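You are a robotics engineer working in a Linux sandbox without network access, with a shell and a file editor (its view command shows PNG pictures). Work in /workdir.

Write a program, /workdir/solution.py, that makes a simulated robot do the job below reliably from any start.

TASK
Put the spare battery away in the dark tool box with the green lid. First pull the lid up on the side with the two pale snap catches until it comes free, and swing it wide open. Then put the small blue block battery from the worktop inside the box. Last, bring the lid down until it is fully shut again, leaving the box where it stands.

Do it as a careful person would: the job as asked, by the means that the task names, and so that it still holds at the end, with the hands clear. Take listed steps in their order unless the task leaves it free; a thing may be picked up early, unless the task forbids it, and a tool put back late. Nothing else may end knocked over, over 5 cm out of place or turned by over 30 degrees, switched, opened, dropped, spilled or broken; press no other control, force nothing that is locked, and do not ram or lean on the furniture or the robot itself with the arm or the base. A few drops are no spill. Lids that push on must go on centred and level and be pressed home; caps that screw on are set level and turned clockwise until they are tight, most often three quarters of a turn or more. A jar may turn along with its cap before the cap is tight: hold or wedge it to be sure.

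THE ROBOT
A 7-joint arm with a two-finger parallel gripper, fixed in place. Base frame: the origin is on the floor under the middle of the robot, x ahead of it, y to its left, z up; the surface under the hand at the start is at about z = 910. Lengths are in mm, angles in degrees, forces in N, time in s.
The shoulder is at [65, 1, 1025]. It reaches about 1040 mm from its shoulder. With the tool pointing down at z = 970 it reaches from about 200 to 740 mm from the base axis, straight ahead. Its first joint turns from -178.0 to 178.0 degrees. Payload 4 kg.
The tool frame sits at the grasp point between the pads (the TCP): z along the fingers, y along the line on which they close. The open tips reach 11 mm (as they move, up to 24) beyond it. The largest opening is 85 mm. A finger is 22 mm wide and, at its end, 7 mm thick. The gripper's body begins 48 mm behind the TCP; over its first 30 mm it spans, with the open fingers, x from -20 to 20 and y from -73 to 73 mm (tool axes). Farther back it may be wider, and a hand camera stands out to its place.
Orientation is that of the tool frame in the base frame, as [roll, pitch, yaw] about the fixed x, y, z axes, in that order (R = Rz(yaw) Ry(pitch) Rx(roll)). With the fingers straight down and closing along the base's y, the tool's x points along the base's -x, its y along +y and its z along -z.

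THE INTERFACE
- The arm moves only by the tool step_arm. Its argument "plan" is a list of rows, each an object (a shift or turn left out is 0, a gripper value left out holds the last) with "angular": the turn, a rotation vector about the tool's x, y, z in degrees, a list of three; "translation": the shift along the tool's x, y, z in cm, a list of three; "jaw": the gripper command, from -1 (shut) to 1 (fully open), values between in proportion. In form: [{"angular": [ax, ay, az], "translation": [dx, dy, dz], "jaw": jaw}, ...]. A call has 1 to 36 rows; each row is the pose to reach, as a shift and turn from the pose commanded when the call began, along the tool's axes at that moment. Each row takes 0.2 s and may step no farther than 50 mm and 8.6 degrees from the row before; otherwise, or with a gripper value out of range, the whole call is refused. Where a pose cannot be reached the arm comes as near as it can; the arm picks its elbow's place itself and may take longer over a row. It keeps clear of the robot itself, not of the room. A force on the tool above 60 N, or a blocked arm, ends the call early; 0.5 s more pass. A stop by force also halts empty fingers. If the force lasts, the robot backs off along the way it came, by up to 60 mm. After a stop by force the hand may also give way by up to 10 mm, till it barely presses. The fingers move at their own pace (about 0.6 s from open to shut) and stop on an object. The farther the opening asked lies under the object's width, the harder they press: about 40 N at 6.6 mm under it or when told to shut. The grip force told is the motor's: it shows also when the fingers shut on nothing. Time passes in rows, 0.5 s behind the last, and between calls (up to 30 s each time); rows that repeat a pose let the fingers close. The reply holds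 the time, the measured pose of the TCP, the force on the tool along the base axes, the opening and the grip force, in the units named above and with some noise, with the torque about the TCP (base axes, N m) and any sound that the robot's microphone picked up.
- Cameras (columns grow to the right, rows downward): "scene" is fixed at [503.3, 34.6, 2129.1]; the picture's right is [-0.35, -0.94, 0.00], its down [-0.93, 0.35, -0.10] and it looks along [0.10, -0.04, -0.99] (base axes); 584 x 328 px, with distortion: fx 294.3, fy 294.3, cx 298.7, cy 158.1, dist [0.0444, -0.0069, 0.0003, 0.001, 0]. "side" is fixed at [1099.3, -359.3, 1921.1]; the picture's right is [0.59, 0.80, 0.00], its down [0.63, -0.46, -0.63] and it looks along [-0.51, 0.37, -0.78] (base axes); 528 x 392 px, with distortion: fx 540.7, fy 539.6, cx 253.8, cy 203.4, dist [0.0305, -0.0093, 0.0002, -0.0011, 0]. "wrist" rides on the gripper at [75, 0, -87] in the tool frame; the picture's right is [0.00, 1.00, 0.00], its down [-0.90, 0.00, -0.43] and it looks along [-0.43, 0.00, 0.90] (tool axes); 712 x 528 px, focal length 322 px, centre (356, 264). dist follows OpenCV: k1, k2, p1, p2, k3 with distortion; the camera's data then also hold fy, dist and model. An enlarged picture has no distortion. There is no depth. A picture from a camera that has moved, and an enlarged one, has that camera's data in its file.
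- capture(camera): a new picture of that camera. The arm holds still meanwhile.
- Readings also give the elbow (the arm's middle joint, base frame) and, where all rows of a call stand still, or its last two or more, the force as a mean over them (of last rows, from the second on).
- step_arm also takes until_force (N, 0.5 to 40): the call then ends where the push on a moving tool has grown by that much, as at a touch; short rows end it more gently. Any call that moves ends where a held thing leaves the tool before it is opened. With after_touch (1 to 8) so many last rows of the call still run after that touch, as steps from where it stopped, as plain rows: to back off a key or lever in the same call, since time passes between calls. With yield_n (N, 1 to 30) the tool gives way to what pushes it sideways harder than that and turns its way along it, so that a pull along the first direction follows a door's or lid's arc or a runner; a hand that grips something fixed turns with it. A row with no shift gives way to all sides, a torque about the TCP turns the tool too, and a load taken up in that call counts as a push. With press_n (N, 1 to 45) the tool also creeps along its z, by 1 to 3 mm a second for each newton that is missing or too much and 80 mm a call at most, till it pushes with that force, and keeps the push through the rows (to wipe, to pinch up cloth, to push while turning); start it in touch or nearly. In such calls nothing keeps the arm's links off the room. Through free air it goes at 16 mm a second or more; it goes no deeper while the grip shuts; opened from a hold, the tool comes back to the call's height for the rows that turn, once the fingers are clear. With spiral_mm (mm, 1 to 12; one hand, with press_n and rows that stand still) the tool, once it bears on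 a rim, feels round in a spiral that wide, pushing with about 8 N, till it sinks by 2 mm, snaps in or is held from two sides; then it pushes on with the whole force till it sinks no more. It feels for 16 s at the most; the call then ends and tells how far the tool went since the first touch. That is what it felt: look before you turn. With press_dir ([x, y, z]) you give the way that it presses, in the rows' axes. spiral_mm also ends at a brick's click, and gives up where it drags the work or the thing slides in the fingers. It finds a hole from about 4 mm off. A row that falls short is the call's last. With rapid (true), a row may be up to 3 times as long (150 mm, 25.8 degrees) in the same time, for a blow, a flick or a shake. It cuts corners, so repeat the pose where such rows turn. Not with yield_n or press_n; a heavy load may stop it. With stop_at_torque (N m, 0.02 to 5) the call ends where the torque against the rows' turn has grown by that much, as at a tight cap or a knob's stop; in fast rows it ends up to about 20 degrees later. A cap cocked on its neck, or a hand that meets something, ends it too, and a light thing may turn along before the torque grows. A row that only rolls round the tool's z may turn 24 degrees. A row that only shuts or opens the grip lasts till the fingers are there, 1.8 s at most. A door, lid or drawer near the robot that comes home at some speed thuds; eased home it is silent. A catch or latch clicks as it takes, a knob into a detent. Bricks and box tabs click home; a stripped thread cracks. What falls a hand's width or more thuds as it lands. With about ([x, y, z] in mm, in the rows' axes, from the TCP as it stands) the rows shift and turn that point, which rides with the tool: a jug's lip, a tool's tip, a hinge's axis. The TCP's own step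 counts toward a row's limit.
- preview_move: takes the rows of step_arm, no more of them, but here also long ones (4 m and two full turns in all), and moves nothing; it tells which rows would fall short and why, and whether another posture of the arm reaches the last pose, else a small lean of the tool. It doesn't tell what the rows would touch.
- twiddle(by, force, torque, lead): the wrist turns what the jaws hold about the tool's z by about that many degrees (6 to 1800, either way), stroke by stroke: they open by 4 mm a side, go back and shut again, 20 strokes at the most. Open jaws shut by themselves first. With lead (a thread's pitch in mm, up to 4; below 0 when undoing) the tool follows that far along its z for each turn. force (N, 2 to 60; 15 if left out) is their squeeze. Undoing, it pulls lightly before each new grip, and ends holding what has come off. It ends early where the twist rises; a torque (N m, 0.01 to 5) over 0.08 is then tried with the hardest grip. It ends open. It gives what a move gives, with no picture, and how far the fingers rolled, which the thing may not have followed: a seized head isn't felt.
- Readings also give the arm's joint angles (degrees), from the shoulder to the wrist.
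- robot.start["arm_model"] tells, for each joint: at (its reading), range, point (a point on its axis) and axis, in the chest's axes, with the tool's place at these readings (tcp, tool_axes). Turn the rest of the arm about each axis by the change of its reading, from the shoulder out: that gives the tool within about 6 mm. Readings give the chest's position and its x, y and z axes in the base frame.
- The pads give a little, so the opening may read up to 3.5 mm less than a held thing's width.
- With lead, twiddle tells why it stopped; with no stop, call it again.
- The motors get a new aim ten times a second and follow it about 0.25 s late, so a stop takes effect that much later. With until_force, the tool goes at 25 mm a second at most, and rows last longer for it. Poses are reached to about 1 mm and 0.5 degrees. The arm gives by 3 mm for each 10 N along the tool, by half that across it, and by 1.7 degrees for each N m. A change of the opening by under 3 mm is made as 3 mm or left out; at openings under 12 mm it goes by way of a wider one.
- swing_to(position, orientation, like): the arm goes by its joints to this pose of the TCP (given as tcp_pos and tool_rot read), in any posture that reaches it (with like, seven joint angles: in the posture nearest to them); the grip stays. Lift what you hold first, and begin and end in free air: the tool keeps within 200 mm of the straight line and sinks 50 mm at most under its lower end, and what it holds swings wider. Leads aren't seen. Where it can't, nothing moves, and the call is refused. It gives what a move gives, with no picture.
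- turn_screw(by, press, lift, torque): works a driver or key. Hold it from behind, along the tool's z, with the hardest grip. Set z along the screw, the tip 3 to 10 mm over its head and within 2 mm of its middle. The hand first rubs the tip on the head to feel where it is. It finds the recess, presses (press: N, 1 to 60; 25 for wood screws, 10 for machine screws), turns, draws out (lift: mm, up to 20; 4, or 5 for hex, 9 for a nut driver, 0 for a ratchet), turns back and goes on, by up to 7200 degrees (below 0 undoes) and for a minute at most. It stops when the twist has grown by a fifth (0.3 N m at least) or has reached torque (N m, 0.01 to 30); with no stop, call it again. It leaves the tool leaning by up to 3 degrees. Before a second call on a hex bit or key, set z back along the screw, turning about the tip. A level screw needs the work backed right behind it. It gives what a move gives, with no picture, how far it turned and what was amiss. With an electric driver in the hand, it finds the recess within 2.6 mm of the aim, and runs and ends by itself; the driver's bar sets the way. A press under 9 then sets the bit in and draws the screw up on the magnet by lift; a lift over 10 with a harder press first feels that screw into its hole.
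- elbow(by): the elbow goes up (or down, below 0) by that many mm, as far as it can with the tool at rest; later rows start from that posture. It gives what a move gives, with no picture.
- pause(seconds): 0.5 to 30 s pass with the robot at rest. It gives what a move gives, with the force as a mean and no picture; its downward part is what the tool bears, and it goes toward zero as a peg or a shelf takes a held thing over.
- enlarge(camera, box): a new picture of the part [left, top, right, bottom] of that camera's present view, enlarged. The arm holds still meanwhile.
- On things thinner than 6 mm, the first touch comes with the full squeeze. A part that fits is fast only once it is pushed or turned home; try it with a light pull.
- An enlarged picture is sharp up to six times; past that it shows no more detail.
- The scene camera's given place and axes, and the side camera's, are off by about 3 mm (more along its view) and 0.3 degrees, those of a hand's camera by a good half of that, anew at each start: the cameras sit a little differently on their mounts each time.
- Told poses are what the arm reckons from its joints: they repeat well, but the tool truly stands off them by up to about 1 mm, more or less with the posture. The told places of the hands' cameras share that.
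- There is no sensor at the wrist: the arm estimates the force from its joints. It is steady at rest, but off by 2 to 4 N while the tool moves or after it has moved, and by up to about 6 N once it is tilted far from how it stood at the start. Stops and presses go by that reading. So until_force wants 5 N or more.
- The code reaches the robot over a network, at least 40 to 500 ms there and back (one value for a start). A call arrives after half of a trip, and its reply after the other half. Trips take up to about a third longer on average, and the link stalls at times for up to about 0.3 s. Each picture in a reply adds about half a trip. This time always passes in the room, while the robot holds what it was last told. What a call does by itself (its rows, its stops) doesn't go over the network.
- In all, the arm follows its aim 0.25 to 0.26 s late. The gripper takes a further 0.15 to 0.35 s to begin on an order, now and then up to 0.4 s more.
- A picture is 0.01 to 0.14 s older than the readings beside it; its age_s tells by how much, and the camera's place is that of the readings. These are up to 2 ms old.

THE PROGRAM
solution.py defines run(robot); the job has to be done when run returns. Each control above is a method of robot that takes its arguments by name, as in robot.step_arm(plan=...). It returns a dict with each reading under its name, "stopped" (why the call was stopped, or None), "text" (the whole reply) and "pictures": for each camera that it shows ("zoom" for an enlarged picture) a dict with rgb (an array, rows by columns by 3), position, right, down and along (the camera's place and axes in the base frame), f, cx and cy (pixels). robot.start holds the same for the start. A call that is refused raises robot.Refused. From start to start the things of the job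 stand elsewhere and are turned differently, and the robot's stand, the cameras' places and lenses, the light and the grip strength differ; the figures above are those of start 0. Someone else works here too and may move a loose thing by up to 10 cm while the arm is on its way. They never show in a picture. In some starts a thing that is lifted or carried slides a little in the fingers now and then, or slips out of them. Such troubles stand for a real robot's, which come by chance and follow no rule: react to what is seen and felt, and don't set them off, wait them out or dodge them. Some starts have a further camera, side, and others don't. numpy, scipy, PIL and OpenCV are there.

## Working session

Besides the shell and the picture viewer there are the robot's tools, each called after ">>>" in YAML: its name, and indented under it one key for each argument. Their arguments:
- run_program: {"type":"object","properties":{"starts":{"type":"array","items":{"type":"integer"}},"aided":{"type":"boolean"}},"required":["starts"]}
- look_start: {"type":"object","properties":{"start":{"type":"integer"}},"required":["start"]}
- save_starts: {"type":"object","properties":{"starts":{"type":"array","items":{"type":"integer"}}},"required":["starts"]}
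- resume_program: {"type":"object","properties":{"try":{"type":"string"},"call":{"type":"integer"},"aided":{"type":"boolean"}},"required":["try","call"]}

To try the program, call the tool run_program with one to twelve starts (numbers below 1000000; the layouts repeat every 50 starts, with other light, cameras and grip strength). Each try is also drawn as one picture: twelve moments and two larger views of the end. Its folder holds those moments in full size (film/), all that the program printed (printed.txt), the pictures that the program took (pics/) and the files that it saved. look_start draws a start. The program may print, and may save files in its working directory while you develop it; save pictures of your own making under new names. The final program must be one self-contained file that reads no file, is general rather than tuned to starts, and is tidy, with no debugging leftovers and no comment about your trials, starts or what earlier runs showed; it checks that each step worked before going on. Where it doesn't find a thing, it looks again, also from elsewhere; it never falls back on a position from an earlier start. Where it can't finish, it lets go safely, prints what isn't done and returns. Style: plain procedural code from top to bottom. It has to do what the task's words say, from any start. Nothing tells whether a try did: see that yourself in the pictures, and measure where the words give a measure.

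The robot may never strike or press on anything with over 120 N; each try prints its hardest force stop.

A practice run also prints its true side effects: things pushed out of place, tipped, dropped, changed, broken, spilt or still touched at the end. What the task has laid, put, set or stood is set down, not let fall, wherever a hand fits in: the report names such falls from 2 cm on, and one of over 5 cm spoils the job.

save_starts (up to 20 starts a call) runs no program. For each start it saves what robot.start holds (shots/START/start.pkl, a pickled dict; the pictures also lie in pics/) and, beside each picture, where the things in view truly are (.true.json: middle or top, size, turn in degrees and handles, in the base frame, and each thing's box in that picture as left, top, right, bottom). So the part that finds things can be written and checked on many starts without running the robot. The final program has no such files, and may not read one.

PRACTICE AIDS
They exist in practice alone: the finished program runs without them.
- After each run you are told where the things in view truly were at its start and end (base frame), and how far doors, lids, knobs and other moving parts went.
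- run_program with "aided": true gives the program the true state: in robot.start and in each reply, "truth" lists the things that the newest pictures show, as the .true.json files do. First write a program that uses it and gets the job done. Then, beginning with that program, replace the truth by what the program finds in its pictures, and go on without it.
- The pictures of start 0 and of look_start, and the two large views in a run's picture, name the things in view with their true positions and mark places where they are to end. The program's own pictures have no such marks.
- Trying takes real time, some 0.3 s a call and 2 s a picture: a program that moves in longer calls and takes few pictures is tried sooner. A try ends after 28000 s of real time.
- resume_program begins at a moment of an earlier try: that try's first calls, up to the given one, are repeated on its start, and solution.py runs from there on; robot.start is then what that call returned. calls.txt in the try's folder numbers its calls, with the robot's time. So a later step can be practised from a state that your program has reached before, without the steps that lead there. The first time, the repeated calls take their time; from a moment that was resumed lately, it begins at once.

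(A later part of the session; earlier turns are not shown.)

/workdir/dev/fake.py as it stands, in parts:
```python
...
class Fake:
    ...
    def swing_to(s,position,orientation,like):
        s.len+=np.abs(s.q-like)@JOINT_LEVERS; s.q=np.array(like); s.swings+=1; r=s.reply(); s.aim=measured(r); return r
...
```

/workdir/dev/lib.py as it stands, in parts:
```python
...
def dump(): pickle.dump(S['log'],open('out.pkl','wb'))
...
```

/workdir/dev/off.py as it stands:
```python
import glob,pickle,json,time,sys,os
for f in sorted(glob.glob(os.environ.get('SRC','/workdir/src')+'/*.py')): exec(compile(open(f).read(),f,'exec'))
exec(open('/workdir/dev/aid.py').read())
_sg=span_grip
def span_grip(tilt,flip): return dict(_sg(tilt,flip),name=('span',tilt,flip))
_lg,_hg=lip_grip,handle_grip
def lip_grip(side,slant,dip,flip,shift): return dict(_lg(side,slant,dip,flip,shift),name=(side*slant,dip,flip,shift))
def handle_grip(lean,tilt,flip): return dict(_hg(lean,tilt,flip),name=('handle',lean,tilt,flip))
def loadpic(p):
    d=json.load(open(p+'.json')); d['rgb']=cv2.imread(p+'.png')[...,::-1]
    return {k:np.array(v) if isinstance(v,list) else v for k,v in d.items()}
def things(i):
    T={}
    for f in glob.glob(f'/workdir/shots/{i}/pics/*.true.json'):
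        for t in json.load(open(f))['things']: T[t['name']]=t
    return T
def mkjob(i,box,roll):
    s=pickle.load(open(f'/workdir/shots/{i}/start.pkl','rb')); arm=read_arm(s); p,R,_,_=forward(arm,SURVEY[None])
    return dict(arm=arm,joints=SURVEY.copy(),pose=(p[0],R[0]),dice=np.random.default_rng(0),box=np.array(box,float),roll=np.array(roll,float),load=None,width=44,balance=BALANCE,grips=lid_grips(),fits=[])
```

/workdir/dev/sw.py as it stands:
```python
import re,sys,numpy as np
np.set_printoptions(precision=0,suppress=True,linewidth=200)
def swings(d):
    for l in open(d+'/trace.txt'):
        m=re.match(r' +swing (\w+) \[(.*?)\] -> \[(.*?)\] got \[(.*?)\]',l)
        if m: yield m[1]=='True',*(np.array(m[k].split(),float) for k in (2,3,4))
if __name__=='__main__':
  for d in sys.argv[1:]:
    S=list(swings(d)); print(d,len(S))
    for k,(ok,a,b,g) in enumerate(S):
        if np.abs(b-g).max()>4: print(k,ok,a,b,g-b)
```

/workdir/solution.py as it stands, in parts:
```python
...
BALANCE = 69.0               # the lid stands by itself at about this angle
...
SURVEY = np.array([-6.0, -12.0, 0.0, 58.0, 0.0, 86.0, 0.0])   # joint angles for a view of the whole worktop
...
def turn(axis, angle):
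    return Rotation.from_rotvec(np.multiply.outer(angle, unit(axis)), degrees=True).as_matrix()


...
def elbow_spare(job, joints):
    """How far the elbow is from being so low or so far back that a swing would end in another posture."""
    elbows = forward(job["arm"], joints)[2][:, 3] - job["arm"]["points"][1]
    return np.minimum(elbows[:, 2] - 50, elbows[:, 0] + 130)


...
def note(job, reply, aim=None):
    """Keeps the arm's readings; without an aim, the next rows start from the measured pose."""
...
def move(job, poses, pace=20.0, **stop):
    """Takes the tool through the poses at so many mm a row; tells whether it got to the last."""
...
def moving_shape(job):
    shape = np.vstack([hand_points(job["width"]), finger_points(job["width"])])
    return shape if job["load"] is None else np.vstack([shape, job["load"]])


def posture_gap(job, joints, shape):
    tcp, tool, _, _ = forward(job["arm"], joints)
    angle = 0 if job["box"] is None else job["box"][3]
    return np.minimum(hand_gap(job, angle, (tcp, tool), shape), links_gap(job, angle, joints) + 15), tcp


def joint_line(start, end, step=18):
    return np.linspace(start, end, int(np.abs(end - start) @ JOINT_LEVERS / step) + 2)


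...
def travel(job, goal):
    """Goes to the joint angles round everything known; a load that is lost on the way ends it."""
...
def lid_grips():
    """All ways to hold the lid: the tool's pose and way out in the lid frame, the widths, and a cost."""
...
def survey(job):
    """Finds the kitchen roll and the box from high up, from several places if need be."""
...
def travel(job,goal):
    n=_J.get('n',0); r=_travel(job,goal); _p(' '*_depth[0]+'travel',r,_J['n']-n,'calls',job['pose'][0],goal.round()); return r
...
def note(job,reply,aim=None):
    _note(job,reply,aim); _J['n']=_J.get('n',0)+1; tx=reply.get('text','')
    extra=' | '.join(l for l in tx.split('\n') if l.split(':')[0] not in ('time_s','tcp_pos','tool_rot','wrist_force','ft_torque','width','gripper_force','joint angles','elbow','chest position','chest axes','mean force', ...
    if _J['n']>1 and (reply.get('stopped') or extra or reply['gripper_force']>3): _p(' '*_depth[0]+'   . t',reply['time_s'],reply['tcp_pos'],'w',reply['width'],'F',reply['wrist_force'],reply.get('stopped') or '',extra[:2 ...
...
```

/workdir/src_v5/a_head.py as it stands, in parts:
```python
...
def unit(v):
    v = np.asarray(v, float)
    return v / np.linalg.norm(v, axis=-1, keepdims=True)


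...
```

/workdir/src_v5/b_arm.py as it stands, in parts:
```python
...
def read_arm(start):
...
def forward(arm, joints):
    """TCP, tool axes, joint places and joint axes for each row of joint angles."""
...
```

View /workdir/runs/057_start140/film.png

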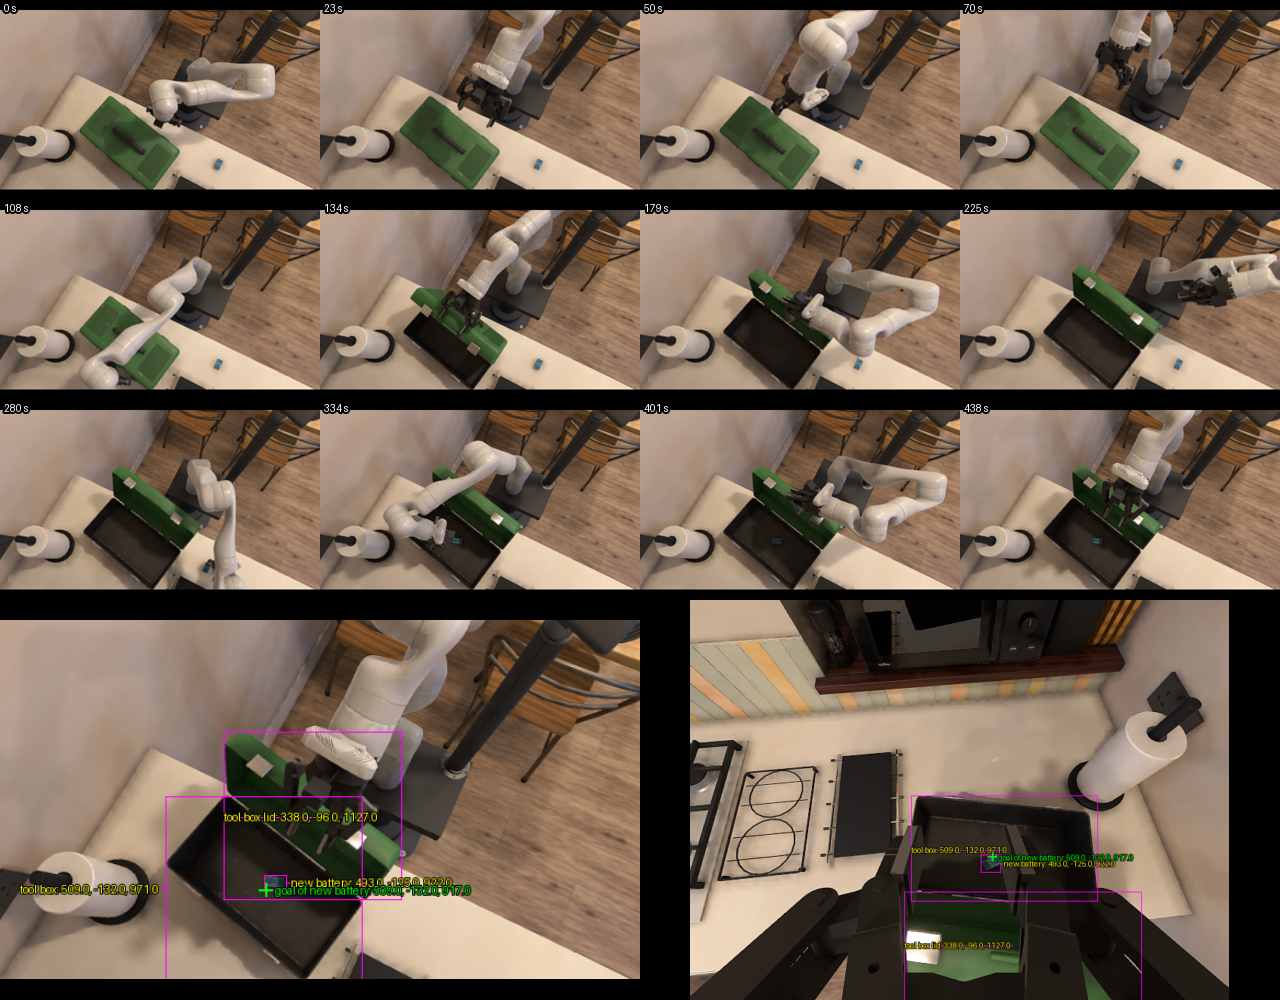

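```bash
cd /workdir && cat > dev/sw4.py <<'E'
exec(open('/workdir/dev/off.py').read())
sys.path.insert(0,'/workdir/dev')
from sw import swings
s=pickle.load(open('/workdir/shots/0/start.pkl','rb')); arm=read_arm(s)
def feat(q):
    tcp,tool,P,_=forward(arm,q[None]); P=P[0]; sh,el,wr=P[1],P[3],P[5]
    out=unit(wr-sh); up=unit(Z-out*out[2]); side=np.cross(up,out); e=el-sh
    return np.degrees(np.arctan2(e@side,e@up)), e, wr-sh, tcp[0]
rows=[]
for d in sorted(glob.glob('/workdir/runs/05[3-9]*')):
    if not os.path.exists(d+'/trace.txt'): continue
    for ok,a,b,g in swings(d):
        sa,ea,wa,t=feat(b); sg,eg,_,_=feat(g); s0=feat(a)[0]
        rows.append((np.linalg.norm(ea-eg),s0,sa,sg,ea,eg,wa,b,g,d[-8:]))
print(len(rows))
rows.sort(key=lambda r:-r[0])
for r in rows[:45]: print('%3d sw %4d %4d %4d'%r[:4],r[4].round(),r[5].round(),'wr',r[6].round(),r[7].astype(int),r[9])
print('large swivel, fine:')
for r in sorted([r for r in rows if r[0]<15],key=lambda r:-abs(r[2]))[:25]: print('%3d sw %4d %4d %4d'%r[:4],r[4].round(),'wr',r[6].round(),r[7].astype(int),r[9])
E
python3 dev/sw4.py
```

```text
727
188 sw   85  108   65 [125. 348. 200.] [  5. 269. 323.] wr [298. 171. 394.] [-110  -61  -44   90  -11   81  -52] start140
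100 sw   84  108   85 [125. 348. 200.] [ 54. 321. 266.] wr [298. 171. 394.] [-110  -61  -44   90  -11   81  -52] start140
100 sw   86  108   86 [125. 348. 200.] [ 54. 321. 266.] wr [298. 171. 394.] [-110  -61  -44   90  -11   81  -52] start140
 79 sw  130  157  138 [-35. 389. 156.] [-106.  365.  182.] wr [ 44. 359. 459.] [  97   68  167   76  -24  111 -122] start140
 79 sw  138  157  138 [-35. 389. 156.] [-106.  365.  182.] wr [ 44. 359. 459.] [  97   68  167   76  -24  111 -122] start140
 72 sw  138  157  137 [-35. 389. 156.] [-99. 366. 182.] wr [ 44. 359. 459.] [  97   68  167   76  -24  111 -122] start140
 72 sw  137  157  138 [-35. 389. 156.] [-99. 366. 182.] wr [ 44. 359. 459.] [  97   68  167   76  -24  111 -122] start140
 72 sw  138  157  138 [-35. 389. 156.] [-99. 366. 182.] wr [ 44. 359. 459.] [  97   68  167   76  -24  111 -122] start140
 72 sw  138  157  138 [-35. 389. 156.] [-99. 366. 182.] wr [ 44. 359. 459.] [  97   68  167   76  -24  111 -122] start140
 67 sw  -99  -95  -83 [-235. -348.   28.] [-241. -332.   94.] wr [  73. -295.   64.] [-123   87 -100  132    2   37  138] start104
 62 sw   85   97   83 [ 88. 336. 237.] [ 47. 313. 278.] wr [296. 168. 402.] [-105  -55  -50   89   -2   82  -64] start140
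 56 sw   84   96   84 [ 88. 336. 237.] [ 47. 318. 272.] wr [295. 164. 399.] [-105  -55  -50   90   -2   81  -62] start140
 52 sw   83   97   84 [ 88. 336. 237.] [ 53. 317. 272.] wr [296. 168. 402.] [-105  -55  -50   89   -2   81  -63] start140
 52 sw   84   96   84 [ 88. 336. 237.] [ 53. 317. 272.] wr [295. 164. 399.] [-105  -55  -50   90   -2   81  -62] start140
 47 sw   85   96   86 [ 88. 336. 237.] [ 54. 321. 266.] wr [295. 164. 399.] [-105  -55  -50   90   -2   80  -61] start140
 27 sw   64   91   85 [ 72. 297. 289.] [ 53. 285. 305.] wr [259. 111. 460.] [-104  -46  -45   86   -9   79  -28] start140
 18 sw -107 -106 -101 [ 119. -269.  301.] [ 106. -263.  311.] wr [ 296. -201.  552.] [ -64   45 -130   53 -122 -109   63] start141
 17 sw  -37  -30  -27 [206.   1. 367.] [193.  11. 374.] wr [376. 263. 335.] [   1   30  -56   79   26   91 -160] start120
 16 sw  -18  -27  -30 [ -93. -123.  392.] [ -85. -136.  389.] wr [204. -19. 393.] [-123   22 -139  107   74   30   68] _start95
 15 sw   -8  -15  -18 [-80. -90. 403.] [ -73. -104.  401.] wr [206.  27. 345.] [-126   17 -144  115   89   40   73] _start95
 15 sw  -87  -84  -79 [  71. -193.  367.] [  63. -182.  374.] wr [ 248. -122.  617.] [ -67   30 -121   46   37  107   62] start120
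 15 sw  -74  -71  -65 [ 194. -145.  344.] [ 182. -141.  352.] wr [398.  -3. 536.] [-35  36 -99  49  35  99  26] start120
 14 sw  -30  -40  -43 [-101. -142.  383.] [ -94. -154.  380.] wr [196. -77. 464.] [-122   25 -135   93   55   51   75] _start95
 14 sw  -83  -74  -76 [-197. -327.  177.] [-200. -332.  163.] wr [ 113. -316.  126.] [-120   66  -93  123  -18   50  137] start104
 14 sw  -65  -63  -59 [244. -90. 331.] [233. -86. 340.] wr [446.  99. 481.] [-19  39 -87  51  34  94   8] start120
 13 sw  -91  -87  -84 [-118. -192.  355.] [-124. -180.  359.] wr [  83. -235.  594.] [ 58 -33  47  59  27  96 -39] _start95
 13 sw  -73  -67  -62 [ -59. -207.  362.] [ -68. -197.  366.] wr [104. -19. 554.] [ 74 -31  21  81  39  99 112] start132
 12 sw  -43  -56  -59 [-109. -160.  374.] [-103. -171.  370.] wr [ 169. -143.  520.] [-121   28 -131   80   36   71   83] _start95
 11 sw   64   56   53 [ 44. 183. 377.] [ 34. 178. 380.] wr [184. -45. 541.] [  80   26  146   79  -41  100 -119] _start94
 11 sw  -25  -31  -28 [247.  33. 339.] [240.  41. 343.] wr [450. 273. 329.] [   8   37  -46   65   39   96 -109] start102
 11 sw  -84  -63  -58 [-118. -119.  386.] [-119. -109.  389.] wr [ 102. -120.  611.] [ 45 -24  35  63  27  98 -40] _start95
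 10 sw  -77  -67  -62 [ -73. -202.  362.] [ -78. -193.  366.] wr [107. -29. 553.] [ 70 -31  22  81  37  98 112] start102
 10 sw  -93  -81  -82 [-120. -396.   79.] [-127. -395.   72.] wr [ 148. -238.   31.] [-106   80  -86  137   -2   33  138] start132
 10 sw -113 -118 -114 [ 225. -351.   57.] [ 219. -354.   64.] wr [ 491. -448.  193.] [ -56   83 -121   39   61   87  137] start120
 10 sw -104 -113 -109 [ 140. -390.   71.] [ 133. -391.   79.] wr [ 400. -484.  220.] [ -69   81 -118   50   57   91  129] start129
  9 sw  -99 -108 -104 [ 202. -341.  142.] [ 195. -342.  149.] wr [ 463. -386.  312.] [ -58   71 -116   45   66   77  123] start129
  9 sw  -13  -16  -15 [ -92. -264.  314.] [ -82. -267.  314.] wr [  -1. -296.   15.] [-109   42  -24  135  -72   76   80] start104
  9 sw  -92 -102  -99 [ 206. -322.  176.] [ 199. -322.  183.] wr [ 469. -313.  350.] [ -56   66 -113   51   53   77  111] start129
  9 sw    4    5    4 [158.  84. 381.] [155.  75. 384.] wr [452. 189. 415.] [ 28  25  11  59   6  98 109] _start94
  9 sw  107  132  130 [ -1. 373. 195.] [ -7. 370. 201.] wr [149. 293. 460.] [  92   62  153   81  -14  100 -104] start140
  9 sw  -76  -66  -65 [-150. -306.  247.] [-154. -300.  252.] wr [ 160. -318.  195.] [-115   55  -94  114  -20   61  116] start104
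  9 sw  138  103  102 [-69. 345. 231.] [-74. 340. 237.] wr [172. 348. 433.] [ 103   56  131   77  -20  101 -112] start140
  9 sw   60   54   51 [ 61. 171. 380.] [ 54. 166. 383.] wr [167. -70. 552.] [  74   25  148   77  -42  103 -114] start140
  9 sw   -6   -9   -7 [  46. -163.  385.] [  50. -155.  388.] wr [ 180. -274.  124.] [-74  24 -21 125 -30  86  41] start104
  9 sw   41   56   53 [193. 257. 271.] [194. 250. 277.] wr [504. 236. 306.] [  54   49   74   62  -47   97 -158] start141
large swivel, fine:
  9 sw  107  132  130 [ -1. 373. 195.] wr [149. 293. 460.] [  92   62  153   81  -14  100 -104] start140
 10 sw -113 -118 -114 [ 225. -351.   57.] wr [ 491. -448.  193.] [ -56   83 -121   39   61   87  137] start120
  7 sw  -92 -116 -113 [ 191. -338.  163.] wr [ 425. -412.  359.] [ -59   68 -123   39   51   67  150] start120
 10 sw -104 -113 -109 [ 140. -390.   71.] wr [ 400. -484.  220.] [ -69   81 -118   50   57   91  129] start129
  0 sw -113 -112 -112 [ 100. -407.   35.] wr [ 376. -466.  174.] [ -75   86 -116   64 -145  -74    1] start141
  0 sw -112 -111 -110 [ 106. -379.  149.] wr [ 350. -416.  344.] [ -73   70 -122   58 -137  -87   20] start141
  7 sw -110 -110 -107 [ 117. -334.  227.] wr [ 334. -321.  455.] [ -69   58 -126   56 -129  -98   42] start141
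  9 sw  -99 -108 -104 [ 202. -341.  142.] wr [ 463. -386.  312.] [ -58   71 -116   45   66   77  123] start129
  0 sw   87  107  107 [ 36. 350. 232.] wr [238. 223. 437.] [ 86  56 139  86  -4  90 -86] start140
  9 sw  138  103  102 [-69. 345. 231.] wr [172. 348. 433.] [ 103   56  131   77  -20  101 -112] start140
  9 sw  -92 -102  -99 [ 206. -322.  176.] wr [ 469. -313.  350.] [ -56   66 -113   51   53   77  111] start129
  0 sw -111 -100 -100 [  43. -415.   57.] wr [ 334. -487.  153.] [ -83   83 -105   68 -158  -73  -31] _start94
  7 sw -100  -97  -99 [-276. -318.   -8.] wr [  35. -300.   38.] [-130   92  -98  133   14   29  145] start104
  4 sw  -88  -97  -95 [  43. -274.  316.] wr [ 243. -288.  559.] [ -79   42 -121   47   33  110   95] start129
  7 sw  -72  -96  -92 [ 204. -307.  203.] wr [ 466. -248.  367.] [ -55   62 -110   58   40   77   99] start129
  0 sw  -73  -95  -92 [ 231. -278.  216.] wr [ 493. -253.  387.] [ -49   60 -107   46   43   70  147] start120
  8 sw  -91  -94  -91 [ -94. -267.  311.] wr [  99. -365.  540.] [ 70 -43  59  54  26  93 -38] _start95
  0 sw  -91  -93  -93 [-164. -388.    6.] wr [ 113. -240.   23.] [-112   90  -93  140   20   13  138] start132
  8 sw  -66  -92  -87 [  12. -187.  377.] wr [ 162. -134.  648.] [ -83   27 -133   44   39  112   79] start120
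  0 sw  -86  -92  -91 [ -41. -325.  264.] wr [ 163. -466.  456.] [ 82 -52  71  49  26  91 -37] _start95
  6 sw  -78  -90  -87 [ 130. -379.  129.] wr [ 387. -534.  224.] [-70  73 -95  37  37  87 141] _start95
  8 sw  -74  -90  -88 [  30. -253.  335.] wr [ 237. -191.  563.] [ -81   38 -126   59   45  102   87] start129
  0 sw -100  -90  -90 [  32. -377.  183.] wr [ 303. -475.  310.] [ -84   65 -102   58 -160  -86  -45] _start94
 13 sw  -91  -87  -84 [-118. -192.  355.] wr [  83. -235.  594.] [ 58 -33  47  59  27  96 -39] _start95
  0 sw  -79  -86  -86 [  31. -364.  210.] wr [ 263. -526.  347.] [ 94 -61  83  45  26  88 -36] _start95
```

```bash
cd /workdir && cut -c1-330 runs/057_start140/calls.txt | sed -n '108,120p;178,194p'; python3 - <<'E'
exec(open('/workdir/dev/off.py').read())
s=pickle.load(open('/workdir/shots/0/start.pkl','rb')); arm=read_arm(s); print(arm['range'].tolist())
E
grep -il refus runs/05*/calls.txt
```

```text
108 276.1 s step_arm
109 278.3 s step_arm
110 280.4 s step_arm
111 282.4 s step_arm
112 283.9 s pause
113 284.6 s capture
114 287.9 s swing_to
115 289.4 s pause
116 289.9 s capture
117 294.3 s step_arm
118 297.2 s swing_to
119 298.8 s pause
120 299.3 s capture
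178 432.2 s swing_to
179 433.9 s swing_to
180 435.8 s swing_to
181 437.7 s swing_to
[[-175.0, 175.0], [-126.0, 126.0], [-175.0, 175.0], [2.0, 145.0], [-175.0, 175.0], [-117.0, 117.0], [-175.0, 175.0]]
```

```bash
cd /workdir && cat runs/057_start140/calls.txt | awk '{printf "%s:%s:%s ",$1,$2,$4} END{print ""}' | sed 's/swing_to/SW/g; s/step_arm/st/g; s/capture/c/g; s/pause/p/g' | fold -w 220
```

```text
1:2.3:st 2:5.2:SW 3:7.1:SW 4:8.7:SW 5:10.6:SW 6:12.4:SW 7:14.7:SW 8:16.7:SW 9:18.8:SW 10:21.0:SW 11:23.1:SW 12:24.5:p 13:25.0:c 14:26.7:p 15:27.2:c 16:31.9:SW 17:36.0:SW 18:40.1:SW 19:41.6:p 20:42.1:c 21:46.1:SW 22:49.7:
SW 23:53.3:SW 24:54.8:p 25:55.3:c 26:59.2:SW 27:62.8:SW 28:66.2:SW 29:67.7:p 30:68.2:c 31:70.0:p 32:70.4:c 33:73.0:SW 34:75.0:SW 35:76.9:SW 36:78.5:p 37:79.0:c 38:96.1:st 39:99.5:SW 40:101.5:SW 41:103.4:SW 42:105.2:SW 43
:107.6:SW 44:110.1:SW 45:111.6:p 46:112.0:c 47:115.0:st 48:117.4:st 49:119.6:st 50:124.5:st 51:127.2:st 52:129.8:st 53:132.3:st 54:133.8:p 55:134.3:c 56:137.7:SW 57:139.7:SW 58:142.1:SW 59:144.5:SW 60:145.9:p 61:146.4:c 
62:151.9:st 63:155.8:SW 64:157.6:SW 65:159.3:SW 66:161.6:SW 67:163.5:SW 68:165.5:SW 69:167.3:SW 70:168.8:p 71:169.3:c 72:171.7:st 73:173.8:st 74:176.0:st 75:178.8:st 76:181.3:st 77:183.7:st 78:185.8:st 79:187.3:p 80:187.
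9:c 81:190.3:SW 82:196.4:st 83:202.6:st 84:208.2:st 85:213.6:st 86:219.1:st 87:224.7:st 88:230.3:st 89:232.1:p 90:232.6:c 91:234.6:p 92:235.0:c 93:237.7:SW 94:240.2:SW 95:242.6:SW 96:244.1:p 97:244.5:c 98:249.8:st 99:253
.8:SW 100:257.0:SW 101:260.0:SW 102:262.9:SW 103:265.6:SW 104:268.4:SW 105:269.9:p 106:270.4:c 107:272.8:st 108:276.1:st 109:278.3:st 110:280.4:st 111:282.4:st 112:283.9:p 113:284.6:c 114:287.9:SW 115:289.4:p 116:289.9:c
 117:294.3:st 118:297.2:SW 119:298.8:p 120:299.3:c 121:301.6:st 122:305.0:st 123:307.1:st 124:309.6:st 125:314.6:SW 126:316.6:SW 127:318.8:SW 128:321.9:st 129:326.1:st 130:328.1:st 131:332.3:st 132:333.8:p 133:334.3:c 13
4:336.9:SW 135:338.4:p 136:338.9:c 137:356.6:st 138:362.2:SW 139:364.7:SW 140:367.4:SW 141:369.9:SW 142:372.5:SW 143:374.4:SW 144:376.1:SW 145:378.7:SW 146:382.6:SW 147:384.9:SW 148:386.3:SW 149:387.6:SW 150:389.0:SW 151
:390.3:SW 152:391.7:SW 153:393.0:SW 154:394.2:SW 155:395.6:p 156:396.1:c 157:398.3:p 158:398.7:c 159:400.6:p 160:401.1:c 161:403.1:p 162:403.7:c 163:405.5:p 164:406.0:c 165:408.0:p 166:408.5:c 167:410.3:p 168:410.8:c 169
:412.8:p 170:413.2:c 171:415.4:st 172:416.6:st 173:423.1:SW 174:424.8:SW 175:426.6:SW 176:428.5:SW 177:430.4:SW 178:432.2:SW 179:433.9:SW 180:435.8:SW 181:437.7:SW 
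```

```bash
cd /workdir && cat > dev/probe.py <<'E'

import pickle
def run(robot):
    job = {"robot": robot, "arm": read_arm(robot.start), "dice": np.random.default_rng(int(abs(robot.start["tcp_pos"][0])*10)), "grips": lid_grips(),
           "roll": None, "box": None, "fits": [], "battery": None, "load": None, "click": False,
           "balance": BALANCE, "misses": 0}
    note(job, robot.start)
    place, axes = job["pose"]
    move(job, [(place + 60 * Z, turn(Y, -8) @ axes), (place + 170 * Z, turn(Y, -35) @ axes)], 30)
    survey(job)
    log=[]; dice=job["dice"]; shape=moving_shape(job); R=job["arm"]["range"]
    while len(log)<420:
        q=job["joints"]; cand=q+unit(dice.normal(size=(200,7)))*dice.uniform(20,45,(200,1))
        cand=cand[(cand>R[:,0]+4).all(1)&(cand<R[:,1]-4).all(1)&(cand[:,3]>15)]
        if len(log)%60==0: aim=np.array([0,0,0,85,0,0,0])+np.array([130,75,170,40,170,100,170])*dice.uniform(-1,1,7)
        g,t=posture_gap(job,cand,shape); cand=cand[(g>45)&(t[:,2]>1200)&(t[:,0]>150)&(elbow_spare(job,cand)>-20)]
        if not len(cand):
            travel(job,SURVEY); log.append(None); continue
        b=cand[np.argmin(np.linalg.norm(cand-aim,axis=1)+dice.uniform(0,40,len(cand)))]
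        if len(log)%12==0: aim=np.array([0,0,0,85,0,0,0])+np.array([130,75,170,40,170,100,170])*dice.uniform(-1,1,7)
        if posture_gap(job,joint_line(q,b),shape)[0].min()<min(30,posture_gap(job,q[None],shape)[0][0]-1): log.append(None); continue
        tcp,tool,_,_=forward(job["arm"],b[None])
        try:
            r=robot.swing_to(position=tcp[0].tolist(),orientation=Rotation.from_matrix(tool[0]).as_euler("xyz",degrees=True).tolist(),like=b.tolist())
            note(job,r); log.append((q,b,job["joints"].copy(),r["stopped"]))
        except robot.Refused as e:
            log.append((q,b,None,str(e)))
        pickle.dump(log,open('probe.pkl','wb'))
E
cat src/*.py dev/probe.py > solution.py
```

```text
(no output)
```

>>> run_program:
  starts: [140,141,143]

```text
start 140: the program ran to its end; ended at 1041 s after 432 calls; force stops 0; side effects: none; picture: runs/058_start140/film.png
truly, at the start (base frame, mm): tool box lid middle [514.0, -135.0, 1077.0], turned to -0.0 degrees (shut 0.0, open 105.0); new battery middle [420.0, 268.0, 918.0], turned -2.0 degrees; tool box middle [513.0, -135.0, 971.0], turned 78.0 degrees; roasting trivet middle [695.0, 200.0, 922.0], turned -90.0 degrees
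truly, at the end (base frame, mm): tool box lid middle [514.0, -135.0, 1077.0], turned to -0.0 degrees (shut 0.0, open 105.0); new battery middle [420.0, 268.0, 918.0], turned -2.0 degrees; tool box middle [513.0, -135.0, 971.0], turned 78.0 degrees
truly, parts that move: tool box lid turns from 0 (shut) to 105 (open) degrees: -0 at the start, -0 to -0 on the way, -0 at the end; microwave door turns from 0 (shut) to 95 (open) degrees: 0 at the start, 0 to 0 on the way, 0 at the end; pepper mill head turns from 0 (shut) to 360 (open) degrees: -0 at the start, -0 to -0 on the way, -0 at the end; microwave time dial turns from 0 (shut) to 300 (open) degrees: 0 at the start, 0 to 0 on the way, 0 at the end; microwave stop button slides from 0 (shut) to 2 (open) mm: -0 at the start, -0 to -0 on the way, -0 at the end; front side wall socket switch turns from 0 (shut) to 16 (open) degrees: 16 at the start, 16 to 16 on the way, 16 at the end; back side wall socket switch turns from 0 (shut) to 16 (open) degrees: 16 at the start, 16 to 16 on the way, 16 at the end; microwave start button slides from 0 (shut) to 2 (open) mm: -0 at the start, -0 to -0 on the way, -0 at the end

start 141: the program ran to its end; ended at 983 s after 433 calls; force stops 0; side effects: none; picture: runs/058_start141/film.png
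truly, at the start (base frame, mm): tool box lid middle [647.0, -84.0, 1077.0], turned to -0.0 degrees (shut 0.0, open 105.0); new battery middle [578.0, 177.0, 918.0], turned -168.0 degrees; tool box middle [647.0, -83.0, 971.0], turned -1.0 degrees
truly, at the end (base frame, mm): tool box lid middle [647.0, -84.0, 1077.0], turned to -0.0 degrees (shut 0.0, open 105.0); new battery middle [578.0, 177.0, 918.0], turned -168.0 degrees; tool box middle [647.0, -83.0, 971.0], turned -1.0 degrees; kitchen roll middle [780.0, -510.0, 1042.0], turned -90.0 degrees; front side wall socket switch middle [873.0, -628.0, 1131.0], turned to 16.0 degrees (shut 0.0, open 16.0); kitchen roll holder middle [780.0, -510.0, 1075.0], turned -90.0 degrees; back side wall socket switch middle [894.0, -628.0, 1131.0], turned to 16.0 degrees (shut 0.0, open 16.0)
truly, parts that move: tool box lid turns from 0 (shut) to 105 (open) degrees: -0 at the start, -0 to -0 on the way, -0 at the end; hob front right knob turns from 0 (shut) to 160 (open) degrees: 0 at the start, 0 to 0 on the way, 0 at the end; hob back right knob turns from 0 (shut) to 160 (open) degrees: 0 at the start, 0 to 0 on the way, 0 at the end; hob back left knob turns from 0 (shut) to 160 (open) degrees: 0 at the start, 0 to 0 on the way, 0 at the end; hob front left knob turns from 0 (shut) to 160 (open) degrees: 0 at the start, 0 to 0 on the way, 0 at the end; microwave door turns from 0 (shut) to 95 (open) degrees: 0 at the start, 0 to 0 on the way, 0 at the end; back side wall socket switch turns from 0 (shut) to 16 (open) degrees: 16 at the start, 16 to 16 on the way, 16 at the end; microwave time dial turns from 0 (shut) to 300 (open) degrees: 0 at the start, 0 to 0 on the way, 0 at the end

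start 143: the program ran to its end; ended at 894 s after 427 calls; force stops 0; side effects: none; picture: runs/058_start143/film.png
truly, at the start (base frame, mm): tool box lid middle [693.0, -183.0, 1077.0], turned to -0.0 degrees (shut 0.0, open 105.0); new battery middle [455.0, 186.0, 918.0], turned 43.0 degrees; tool box middle [693.0, -182.0, 971.0], turned 25.0 degrees; roasting trivet middle [745.0, 150.0, 922.0], turned -90.0 degrees; utensil drawer middle [615.0, -346.0, 800.0], slid to 0.0 (shut 0.0, open 430.0)
truly, at the end (base frame, mm): tool box lid middle [693.0, -183.0, 1077.0], turned to -0.0 degrees (shut 0.0, open 105.0); new battery middle [455.0, 186.0, 918.0], turned 43.0 degrees; tool box middle [693.0, -182.0, 971.0], turned 25.0 degrees
truly, parts that move: tool box lid turns from 0 (shut) to 105 (open) degrees: -0 at the start, -0 to -0 on the way, -0 at the end; utensil drawer slides from 0 (shut) to 430 (open) mm: 0 at the start, 0 to 0 on the way, 0 at the end; back side wall socket switch turns from 0 (shut) to 16 (open) degrees: 16 at the start, 16 to 16 on the way, 16 at the end; microwave door turns from 0 (shut) to 95 (open) degrees: 0 at the start, 0 to 0 on the way, 0 at the end; pepper mill head turns from 0 (shut) to 360 (open) degrees: -0 at the start, -0 to -0 on the way, -0 at the end; microwave time dial turns from 0 (shut) to 300 (open) degrees: 0 at the start, 0 to 0 on the way, 0 at the end; microwave stop button slides from 0 (shut) to 2 (open) mm: -0 at the start, -0 to -0 on the way, -0 at the end; microwave start button slides from 0 (shut) to 2 (open) mm: -0 at the start, -0 to -0 on the way, -0 at the end
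```

```bash
cd /workdir && cat > dev/sw5.py <<'E'
exec(open('/workdir/dev/off.py').read())
np.set_printoptions(linewidth=220,suppress=True)
s=pickle.load(open('/workdir/shots/0/start.pkl','rb')); arm=read_arm(s)
def feat(q):
    tcp,tool,P,_=forward(arm,q[None]); P=P[0]; sh,el,wr=P[1],P[3],P[5]
    out=unit(wr-sh); up=unit(Z-out*out[2]); side=np.cross(up,out); e=el-sh
    return np.degrees(np.arctan2(e@side,e@up)), e, wr-sh, tcp[0]
rows=[]; ref=[]
for f in sorted(glob.glob('/workdir/runs/058*/probe.pkl')):
    for r in pickle.load(open(f,'rb')):
        if r is None: continue
        a,b,g,tx=r
        if g is None: ref.append((a,b,tx)); continue
        sa,ea,wa,t=feat(b); sg,eg,_,_=feat(g); s0=feat(a)[0]
        rows.append((np.linalg.norm(ea-eg),s0,sa,sg,ea,eg,wa,b,g,a))
if __name__=='__main__':
  print(len(rows),len(ref), np.histogram([r[0] for r in rows],[0,3,10,20,30,50,100,200,1000])[0])
  for a,b,tx in ref[:12]: print(a.astype(int),b.astype(int),feat(b)[1].astype(int),tx[:90])
  rows.sort(key=lambda r:-r[0])
  for r in rows[:50]: print('%3d sw %4d %4d %4d'%r[:4],r[4].astype(int),'wr',r[6].astype(int),r[7].astype(int),(r[8]-r[7]).astype(int))
E
python3 dev/sw5.py
```

```text
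1239 15 [679 428  90   7   8  14  10   3]
[ -7 -17  22  66  -8  64   5] [ -5 -17  37  77 -26  40   8] [-124    9  401] it found no way there; nothing moved
[-16   0   1  28  96 -38  41] [-19 -14  32  27 114 -29  40] [-94  32 408] it found no way there; nothing moved
[   2   28   21   64   80   48 -105] [  31   43   21   55  104   65 -108] [250 150 302] it found no way there; nothing moved
[-13 -13  46  78 -60  30  84] [-40 -11  44  85 -72  41  60] [-59  49 413] it found no way there; nothing moved
[ -37   13   -1   77  -52   31 -132] [ -37  -14    2   91  -58   20 -120] [-83  63 407] it found no way there; nothing moved
[ -39   18   51   40   76 -102   65] [-34  36  59  46  43 -93  69] [ 211 -146  333] it found no way there; nothing moved
[  15   19   67   62   15 -109   52] [  21   32   83   78  -16 -107   59] [217  81 350] it found no way there; nothing moved
[ 71  -8   9 109  45  33 -93] [  64  -45    9  114   45   26 -110] [-126 -268  298] it found no way there; nothing moved
[ -8 -16  37  86  99 -76  15] [-38 -12  31  75  89 -60   8] [-71  55 410] it found no way there; nothing moved
[ 27  13  31 111  43 -36  95] [ 12  17  18 120  20 -58 103] [122  27 401] it found no way there; nothing moved
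[ 47  39 143  43  21  51 -90] [ 32  57 152  55  23  38 -87] [306 181 223] it found no way there; nothing moved
[ 47  39 143  43  21  51 -90] [ 34  56 152  51  37  41 -82] [298 187 230] it found no way there; nothing moved
480 sw   -8  151 -103 [ -97 -325  248] wr [-30 -33 345] [ 73 -53  -3 125  34  22 -90] [ -93    4   12    0 -116   69  112]
310 sw -113 -118  -38 [-124 -319  243] wr [  77 -253  474] [ 68 -55  32  86  78  26 140] [-50  33  24   0  10 -67 -56]
289 sw   85  100   26 [ 77 345 227] wr [296 207 405] [-103  -56  -50   85   86   44  111] [ 13  39 -52   0  45  52  16]
196 sw  -58  -91  -38 [ 147 -318  231] wr [ 394 -199  384] [ -63   57 -113   74  -43   49  -43] [ -2 -26  45   0 -46  33  14]
174 sw   76   95   47 [351 -88 213] wr [ 294 -351  375] [-12  58 118  74  99  50 -94] [  3 -23 -38   0  29  29  13]
171 sw   84  117   70 [ 80 338 235] wr [250 238 481] [-103  -55  -37   72   32   63   88] [ 19  19 -28   0  40  25 -19]
136 sw   38   73   32 [269  45 320] wr [ 331 -222  473] [ 11  39 109  66  70   2 -41] [ -1 -18 -37   0  36  25  -4]
116 sw  -74  -91  -65 [ 204 -242  276] wr [295  10 439] [ -48   49 -129   88  107   14  -26] [-13 -12  11   0 -30 -21  13]
113 sw  -52  -72  -43 [289 112 283] wr [180 391 377] [  22   48 -101   77   14  -67   35] [  0 -15  24   0 -12  -2 -22]
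109 sw   27   43   17 [253 168 290] wr [495  -4 188] [34 45 63 89 90 38 97] [-16 -10 -33   0  13  20   2]
107 sw  -60  -86  -53 [ -16 -340  246] wr [ 251 -412  393] [ -91   54 -105   64   68  -13  148] [ -1 -14  28   0  -5 -18 -22]
106 sw  -38  -72  -44 [ -45 -281  309] wr [ 244 -304  428] [ -97   43 -106   76   57  -47  146] [ -3 -14  21   0 -11 -15 -14]
104 sw  -67 -103  -79 [ -82 -350  217] wr [ 168 -310  402] [ 76 -59  49  88  16  49 107] [-10  11  13   0 -31   0  24]
 99 sw  -48  -76  -52 [316  80 265] wr [208 362 352] [  15   51 -104   84   32  -62   31] [ -2 -13  17   0  -8  -8 -17]
 97 sw  -12  -35  -14 [321  94 254] wr [355 342  64] [ 16  53 -45  95  47 -68 -57] [ 14  -7  26   0  -8 -12 -13]
 94 sw   91  102   75 [273 -97 304] wr [ 126 -252  534] [-17  43 140  70 137  60 -30] [ 14  -9 -11   0  14  10  14]
 83 sw  -47  -63  -44 [ 195 -174  329] wr [326 102 400] [ -39   39 -108   88  170   77    9] [ -5 -10  10   0  -8  -4 -14]
 75 sw   32   69   40 [255  32 332] wr [ 387 -194  505] [ 8 36 98 51  1 47 85] [ -3 -10 -29   0  35   4 -17]
 71 sw   42   68   46 [258  94 318] wr [ 420 -137  457] [ 21  39  99  61 105  12 -89] [  0  -9 -20   0   7  12  11]
 67 sw   77   89   74 [ 18 398 133] wr [317 326 198] [ 88  70 106  97  18 -33 -59] [  1  -9 -10   0 -12   2  23]
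 66 sw   39   60   39 [329  49 257] wr [ 523 -194  293] [  9  51  77  63 163  27 135] [ -5  -8 -21   0  -3   4  23]
 63 sw   50   75   55 [333  -7 256] wr [ 431 -283  369] [  0  51  96  62 101  33 -91] [  0  -8 -18   0  12  11   4]
 61 sw  -44  -52  -38 [ -59 -222  352] wr [ 251 -254  384] [-103   34  -98   89   44  -57  136] [-1 -8  9  0 -4 -7 -9]
 60 sw   75   90   73 [ 250 -118  317] wr [  91 -294  524] [-23  40 131  69 140  59 -14] [ 7 -6 -8  0  8  6  9]
 54 sw  -47  -49  -37 [211  49 360] wr [ 89 337 395] [ 15  31 -98  88   2 -66   0] [ -1  -7   8   0  -3   0 -10]
 53 sw  -43  -66  -53 [260 127 305] wr [131 402 385] [ 27  44 -97  77  15 -84  -1] [ 0 -7 10  0 -8 -1 -9]
 51 sw  -53  -60  -47 [220  92 346] wr [ 65 348 442] [  24   35 -104   79    8  -76   -8] [-2 -6  8  0 -6  0 -9]
 49 sw   51   75   58 [277 -77 306] wr [ 288 -346  469] [ -14   42  103   56  -20  -31 -113] [  0  -6 -15   0   0  -3  16]
 49 sw   60   67   54 [134 277 286] wr [425 179 355] [-117  -46  -85   75   27   77   14] [  0   6 -11   0  10   4  -7]
 45 sw  -45  -59  -44 [247 169 295] wr [214 472 369] [ 35  46 -78  59 -92   0 114] [ 2 -6 15  0 -2  8 -9]
 42 sw  -95 -100  -86 [273  67 312] wr [194 255 551] [  15   42 -130   59  113   92  -14] [ -5  -4   8   0 -11  -7  -1]
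 32 sw -112  -82  -69 [375 116 151] wr [489 398 227] [ 18  69 -89  47 129 -40 117] [  0  -4  12   0 -14  -5   3]
 32 sw  -79  -89  -82 [ -84 -297  285] wr [ 175 -227  447] [ 73 -47  48  89   3  54 138] [-4  3  2  0 -8  0  7]
 30 sw  -53  -45  -38 [ -35 -217  358] wr [ 267 -297  372] [-97  32 -84  84  61 -42 143] [ 0 -4  6  0 -2 -4 -3]
 30 sw  -37  -60  -51 [237  20 346] wr [251 308 473] [  6  35 -95  65   3 -62  11] [ 0 -4  7  0 -3  0 -6]
 29 sw   88  101   91 [223 -82 347] wr [  96 -209  605] [-17  33 144  57 129  48 -32] [ 5 -2 -3  0  5  4  3]
 27 sw   36   67   60 [ 31 344 240] wr [343 372 263] [-96 -54 -92  78  34  72 -15] [ 0  3 -6  0  5  3 -3]
 26 sw    0   -1   -8 [ -2  -7 420] wr [  70 -295  522] [ 13  -1  89  71  32 -50 -74] [ 4 -3 -2  0  1  2  6]
 25 sw  -82  -93  -87 [-128 -328  230] wr [ 154 -295  363] [ 68 -57  54  97  13  59 146] [-2  2  3  0 -5 -1  5]
 25 sw   54   65   58 [ 29 265 325] wr [323 227 428] [-97 -38 -76  75  50  92  23] [ 1  3 -4  0  4  3 -2]
 21 sw   -8  -12   -7 [ 18 -54 416] wr [298  84 377] [-64   8 -88  97  72 101 -71] [ 0 -2  3  0 -2 -3  1]
 20 sw  -10  -22  -27 [  50 -101  405] wr [364 -78 420] [ 112  -16  107   82   91   -2 -152] [-1 -2 -6  0 -9  3 13]
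 19 sw  -19  -10  -15 [ -9 -47 417] wr [ 247 -219  474] [ 69  -7 102  78  33 -55 -74] [-1 -2 -5  0  1  1  3]
 19 sw   39   62   58 [ 22 306 287] wr [326 228 278] [ 87  45  98  99  25 -41 -50] [ 0 -2 -3  0 -1  1  4]
 18 sw  -59 -103  -95 [261 124 305] wr [231 314 554] [  27   44 -123   45  113  100   -6] [-2 -1  5  0 -6 -3  0]
 18 sw   58   77   70 [307  44 284] wr [ 453 -189  435] [   9   46   99   55  -27  -42 -121] [ 0 -2 -5  0  2 -1  3]
 17 sw    2   21   17 [  5 140 396] wr [ 145 -140  374] [ -92  -19  -29  110   10  -50 -122] [ 7  0  4  0 -1  1  3]
 17 sw  -30  -51  -47 [ 172 -202  326] wr [377  29 273] [-48  40 -87 101 154  68  19] [ 0 -2  3  0  0 -1 -3]
 17 sw  -72  -92  -83 [ 117 -102  390] wr [187   6 677] [ -37   22 -130   33  158   60   42] [-4 -1  5  0 -7 -1 -3]
 17 sw  -52  -66  -59 [177  65 375] wr [126 285 594] [  22   27 -105   47  119   83    0] [-1 -2  5  0 -5 -2 -1]
```

```bash
cd /workdir && python3 - <<'E'
import pickle,numpy as np
np.set_printoptions(suppress=True,precision=4,linewidth=200)
for i in (0,40,41):
    s=pickle.load(open(f'/workdir/shots/{i}/start.pkl','rb')); m=s['arm_model']
    print({k:v for k,v in m.items() if k!='range'}, s['joint angles'], s['tcp_pos'], s['chest position'],s['chest axes'])
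    a=np.array(m['axis']); p=np.array(m['point']); a/=np.linalg.norm(a,axis=1,keepdims=True)
    print(' angles',np.degrees(np.arcsin((a[1:]*a[:-1]).sum(1))))
    n=np.cross(a[:-1],a[1:]); print(' common normals',((p[1:]-p[:-1])*n).sum(1))
    print(' along next',((p[1:]-p[:-1])*a[1:]).sum(1),' along this',((p[1:]-p[:-1])*a[:-1]).sum(1))
    t=np.array(m['tool_axes']); print(' tcp in tool', t@(np.array(m['tcp'])-p[6]), t@a[6])
E
```

```text
{'at': [102.17, -28.42, 69.75, 92.82, 26.71, 96.95, 148.52], 'point': [[60.0, 0.0, -128.4], [65.3, 1.1, 0.0], [92.6, -95.4, 185.0], [110.4, -188.6, 372.9], [283.7, -76.0, 401.0], [373.3, -21.1, 413.9], [373.2, -20.8, 246.4]], 'axis': [[0.0, 0.0, 1.0], [-0.9775, -0.2108, 0.0], [-0.1003, 0.4652, -0.8795], [-0.5123, 0.7336, 0.4465], [-0.847, -0.5176, -0.1213], [-0.5215, 0.8532, 0.0004], [0.0, -0.0005, 1.0]], 'slides': [False, False, False, False, False, False, False], 'tcp': [373.2, -20.7, 104.4], 'tool_axes': [[-1.0, 0.0008, 0.0], [0.0008, 1.0, 0.0005], [0.0, 0.0005, -1.0]]} [102.2, -28.4, 69.7, 92.8, 26.7, 97.0, 148.5] [373.2, -20.8, 1129.3] [-0.1, 0.0, 1024.8] [[1.0, 0.0, 0.0], [0.0, 1.0, 0.0], [0.0, 0.0, 1.0]]
 angles [ 0.     -0.0012 -0.0024  0.0027  0.0026 -0.0015]
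 common normals [ 0.042  -0.0136 -0.0299 -0.0396 -0.0585  0.0275]
 along next [  -5.4128 -210.3384    6.4069 -208.472     0.1194 -167.5001]  along this [ 128.4      -6.3437 -210.4009    6.3685 -105.8705    0.2411]
 tcp in tool [  0.0001   0.029  142.    ] [-0.  0. -1.]
{'at': [-4.56, -0.11, 2.99, 91.34, -0.01, 88.79, -172.46], 'point': [[60.0, 0.0, -128.4], [59.6, -5.4, 0.0], [58.7, -11.7, 210.4], [59.1, -5.3, 420.8], [266.5, -26.4, 416.3], [371.5, -40.1, 414.0], [371.5, -39.9, 246.6]], 'axis': [[0.0, 0.0, 1.0], [0.0795, 0.9968, 0.0], [0.0019, -0.0001, -1.0], [0.1314, 0.9913, 0.0001], [-0.9911, 0.1313, 0.0214], [0.1314, 0.9913, 0.0003], [0.0003, -0.0003, 1.0]], 'slides': [False, False, False, False, False, False, False], 'tcp': [371.5, -39.9, 104.5], 'tool_axes': [[-1.0, 0.0001, 0.0003], [0.0001, 1.0, 0.0003], [-0.0003, 0.0003, -1.0]]} [-4.6, -0.1, 3.0, 91.3, 0.0, 88.8, -172.5] [371.5, -39.9, 1129.5] [0.1, -0.1, 1024.5] [[1.0, 0.0, 0.0], [0.0, 1.0, 0.0], [0.0, 0.0, 1.0]]
 angles [ 0.      0.0029  0.0029 -0.0041 -0.0038  0.0024]
 common normals [-0.0306 -0.0039 -0.0454 -0.0403  0.0335  0.0301]
 along next [  -5.4147 -210.4007    6.4181 -208.4233    0.2155 -167.4   ]  along this [ 128.4      -6.3516 -210.3995    6.3357 -105.9148    0.148 ]
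 tcp in tool [ -0.0426  -0.0426 142.1   ] [-0.  0. -1.]
{'at': [65.98, 33.09, 118.17, 92.74, -29.7, 102.52, -130.45], 'point': [[60.0, 0.0, -128.4], [64.9, -2.2, 0.0], [117.5, 100.1, 176.3], [168.9, 208.1, 349.5], [305.5, 56.3, 391.7], [372.6, -22.4, 414.7], [373.1, -22.0, 247.3]], 'axis': [[0.0, 0.0, 1.0], [-0.9134, 0.4071, 0.0], [-0.2222, -0.4986, -0.8378], [0.7319, 0.4824, -0.4812], [-0.6327, 0.7432, -0.2174], [0.7611, 0.6487, 0.0027], [-0.0024, -0.0013, 1.0]], 'slides': [False, False, False, False, False, False, False], 'tcp': [373.5, -21.8, 105.2], 'tool_axes': [[-1.0, 0.0001, -0.0024], [0.0001, 1.0, 0.0013], [0.0024, 0.0013, -1.0]]} [66.0, 33.1, 118.2, 92.7, -29.7, 102.5, -130.4] [373.4, -21.8, 1129.9] [0.1, -0.1, 1024.8] [[1.0, 0.0, 0.0], [0.0, 1.0, 0.0], [0.0, 0.0, 1.0]]
 angles [ 0.     -0.0013 -0.0002  0.0034 -0.0012  0.0017]
 common normals [ 0.0147  0.0135 -0.0261 -0.0091  0.0352 -0.0751]
 along next [  -5.3712 -210.4109    6.3752 -208.4274    0.0792 -167.4011]  along this [ 128.4      -6.3984 -210.3891    6.4428 -105.9485    0.188 ]
 tcp in tool [ -0.0589   0.0153 142.1012] [-0. -0. -1.]
```

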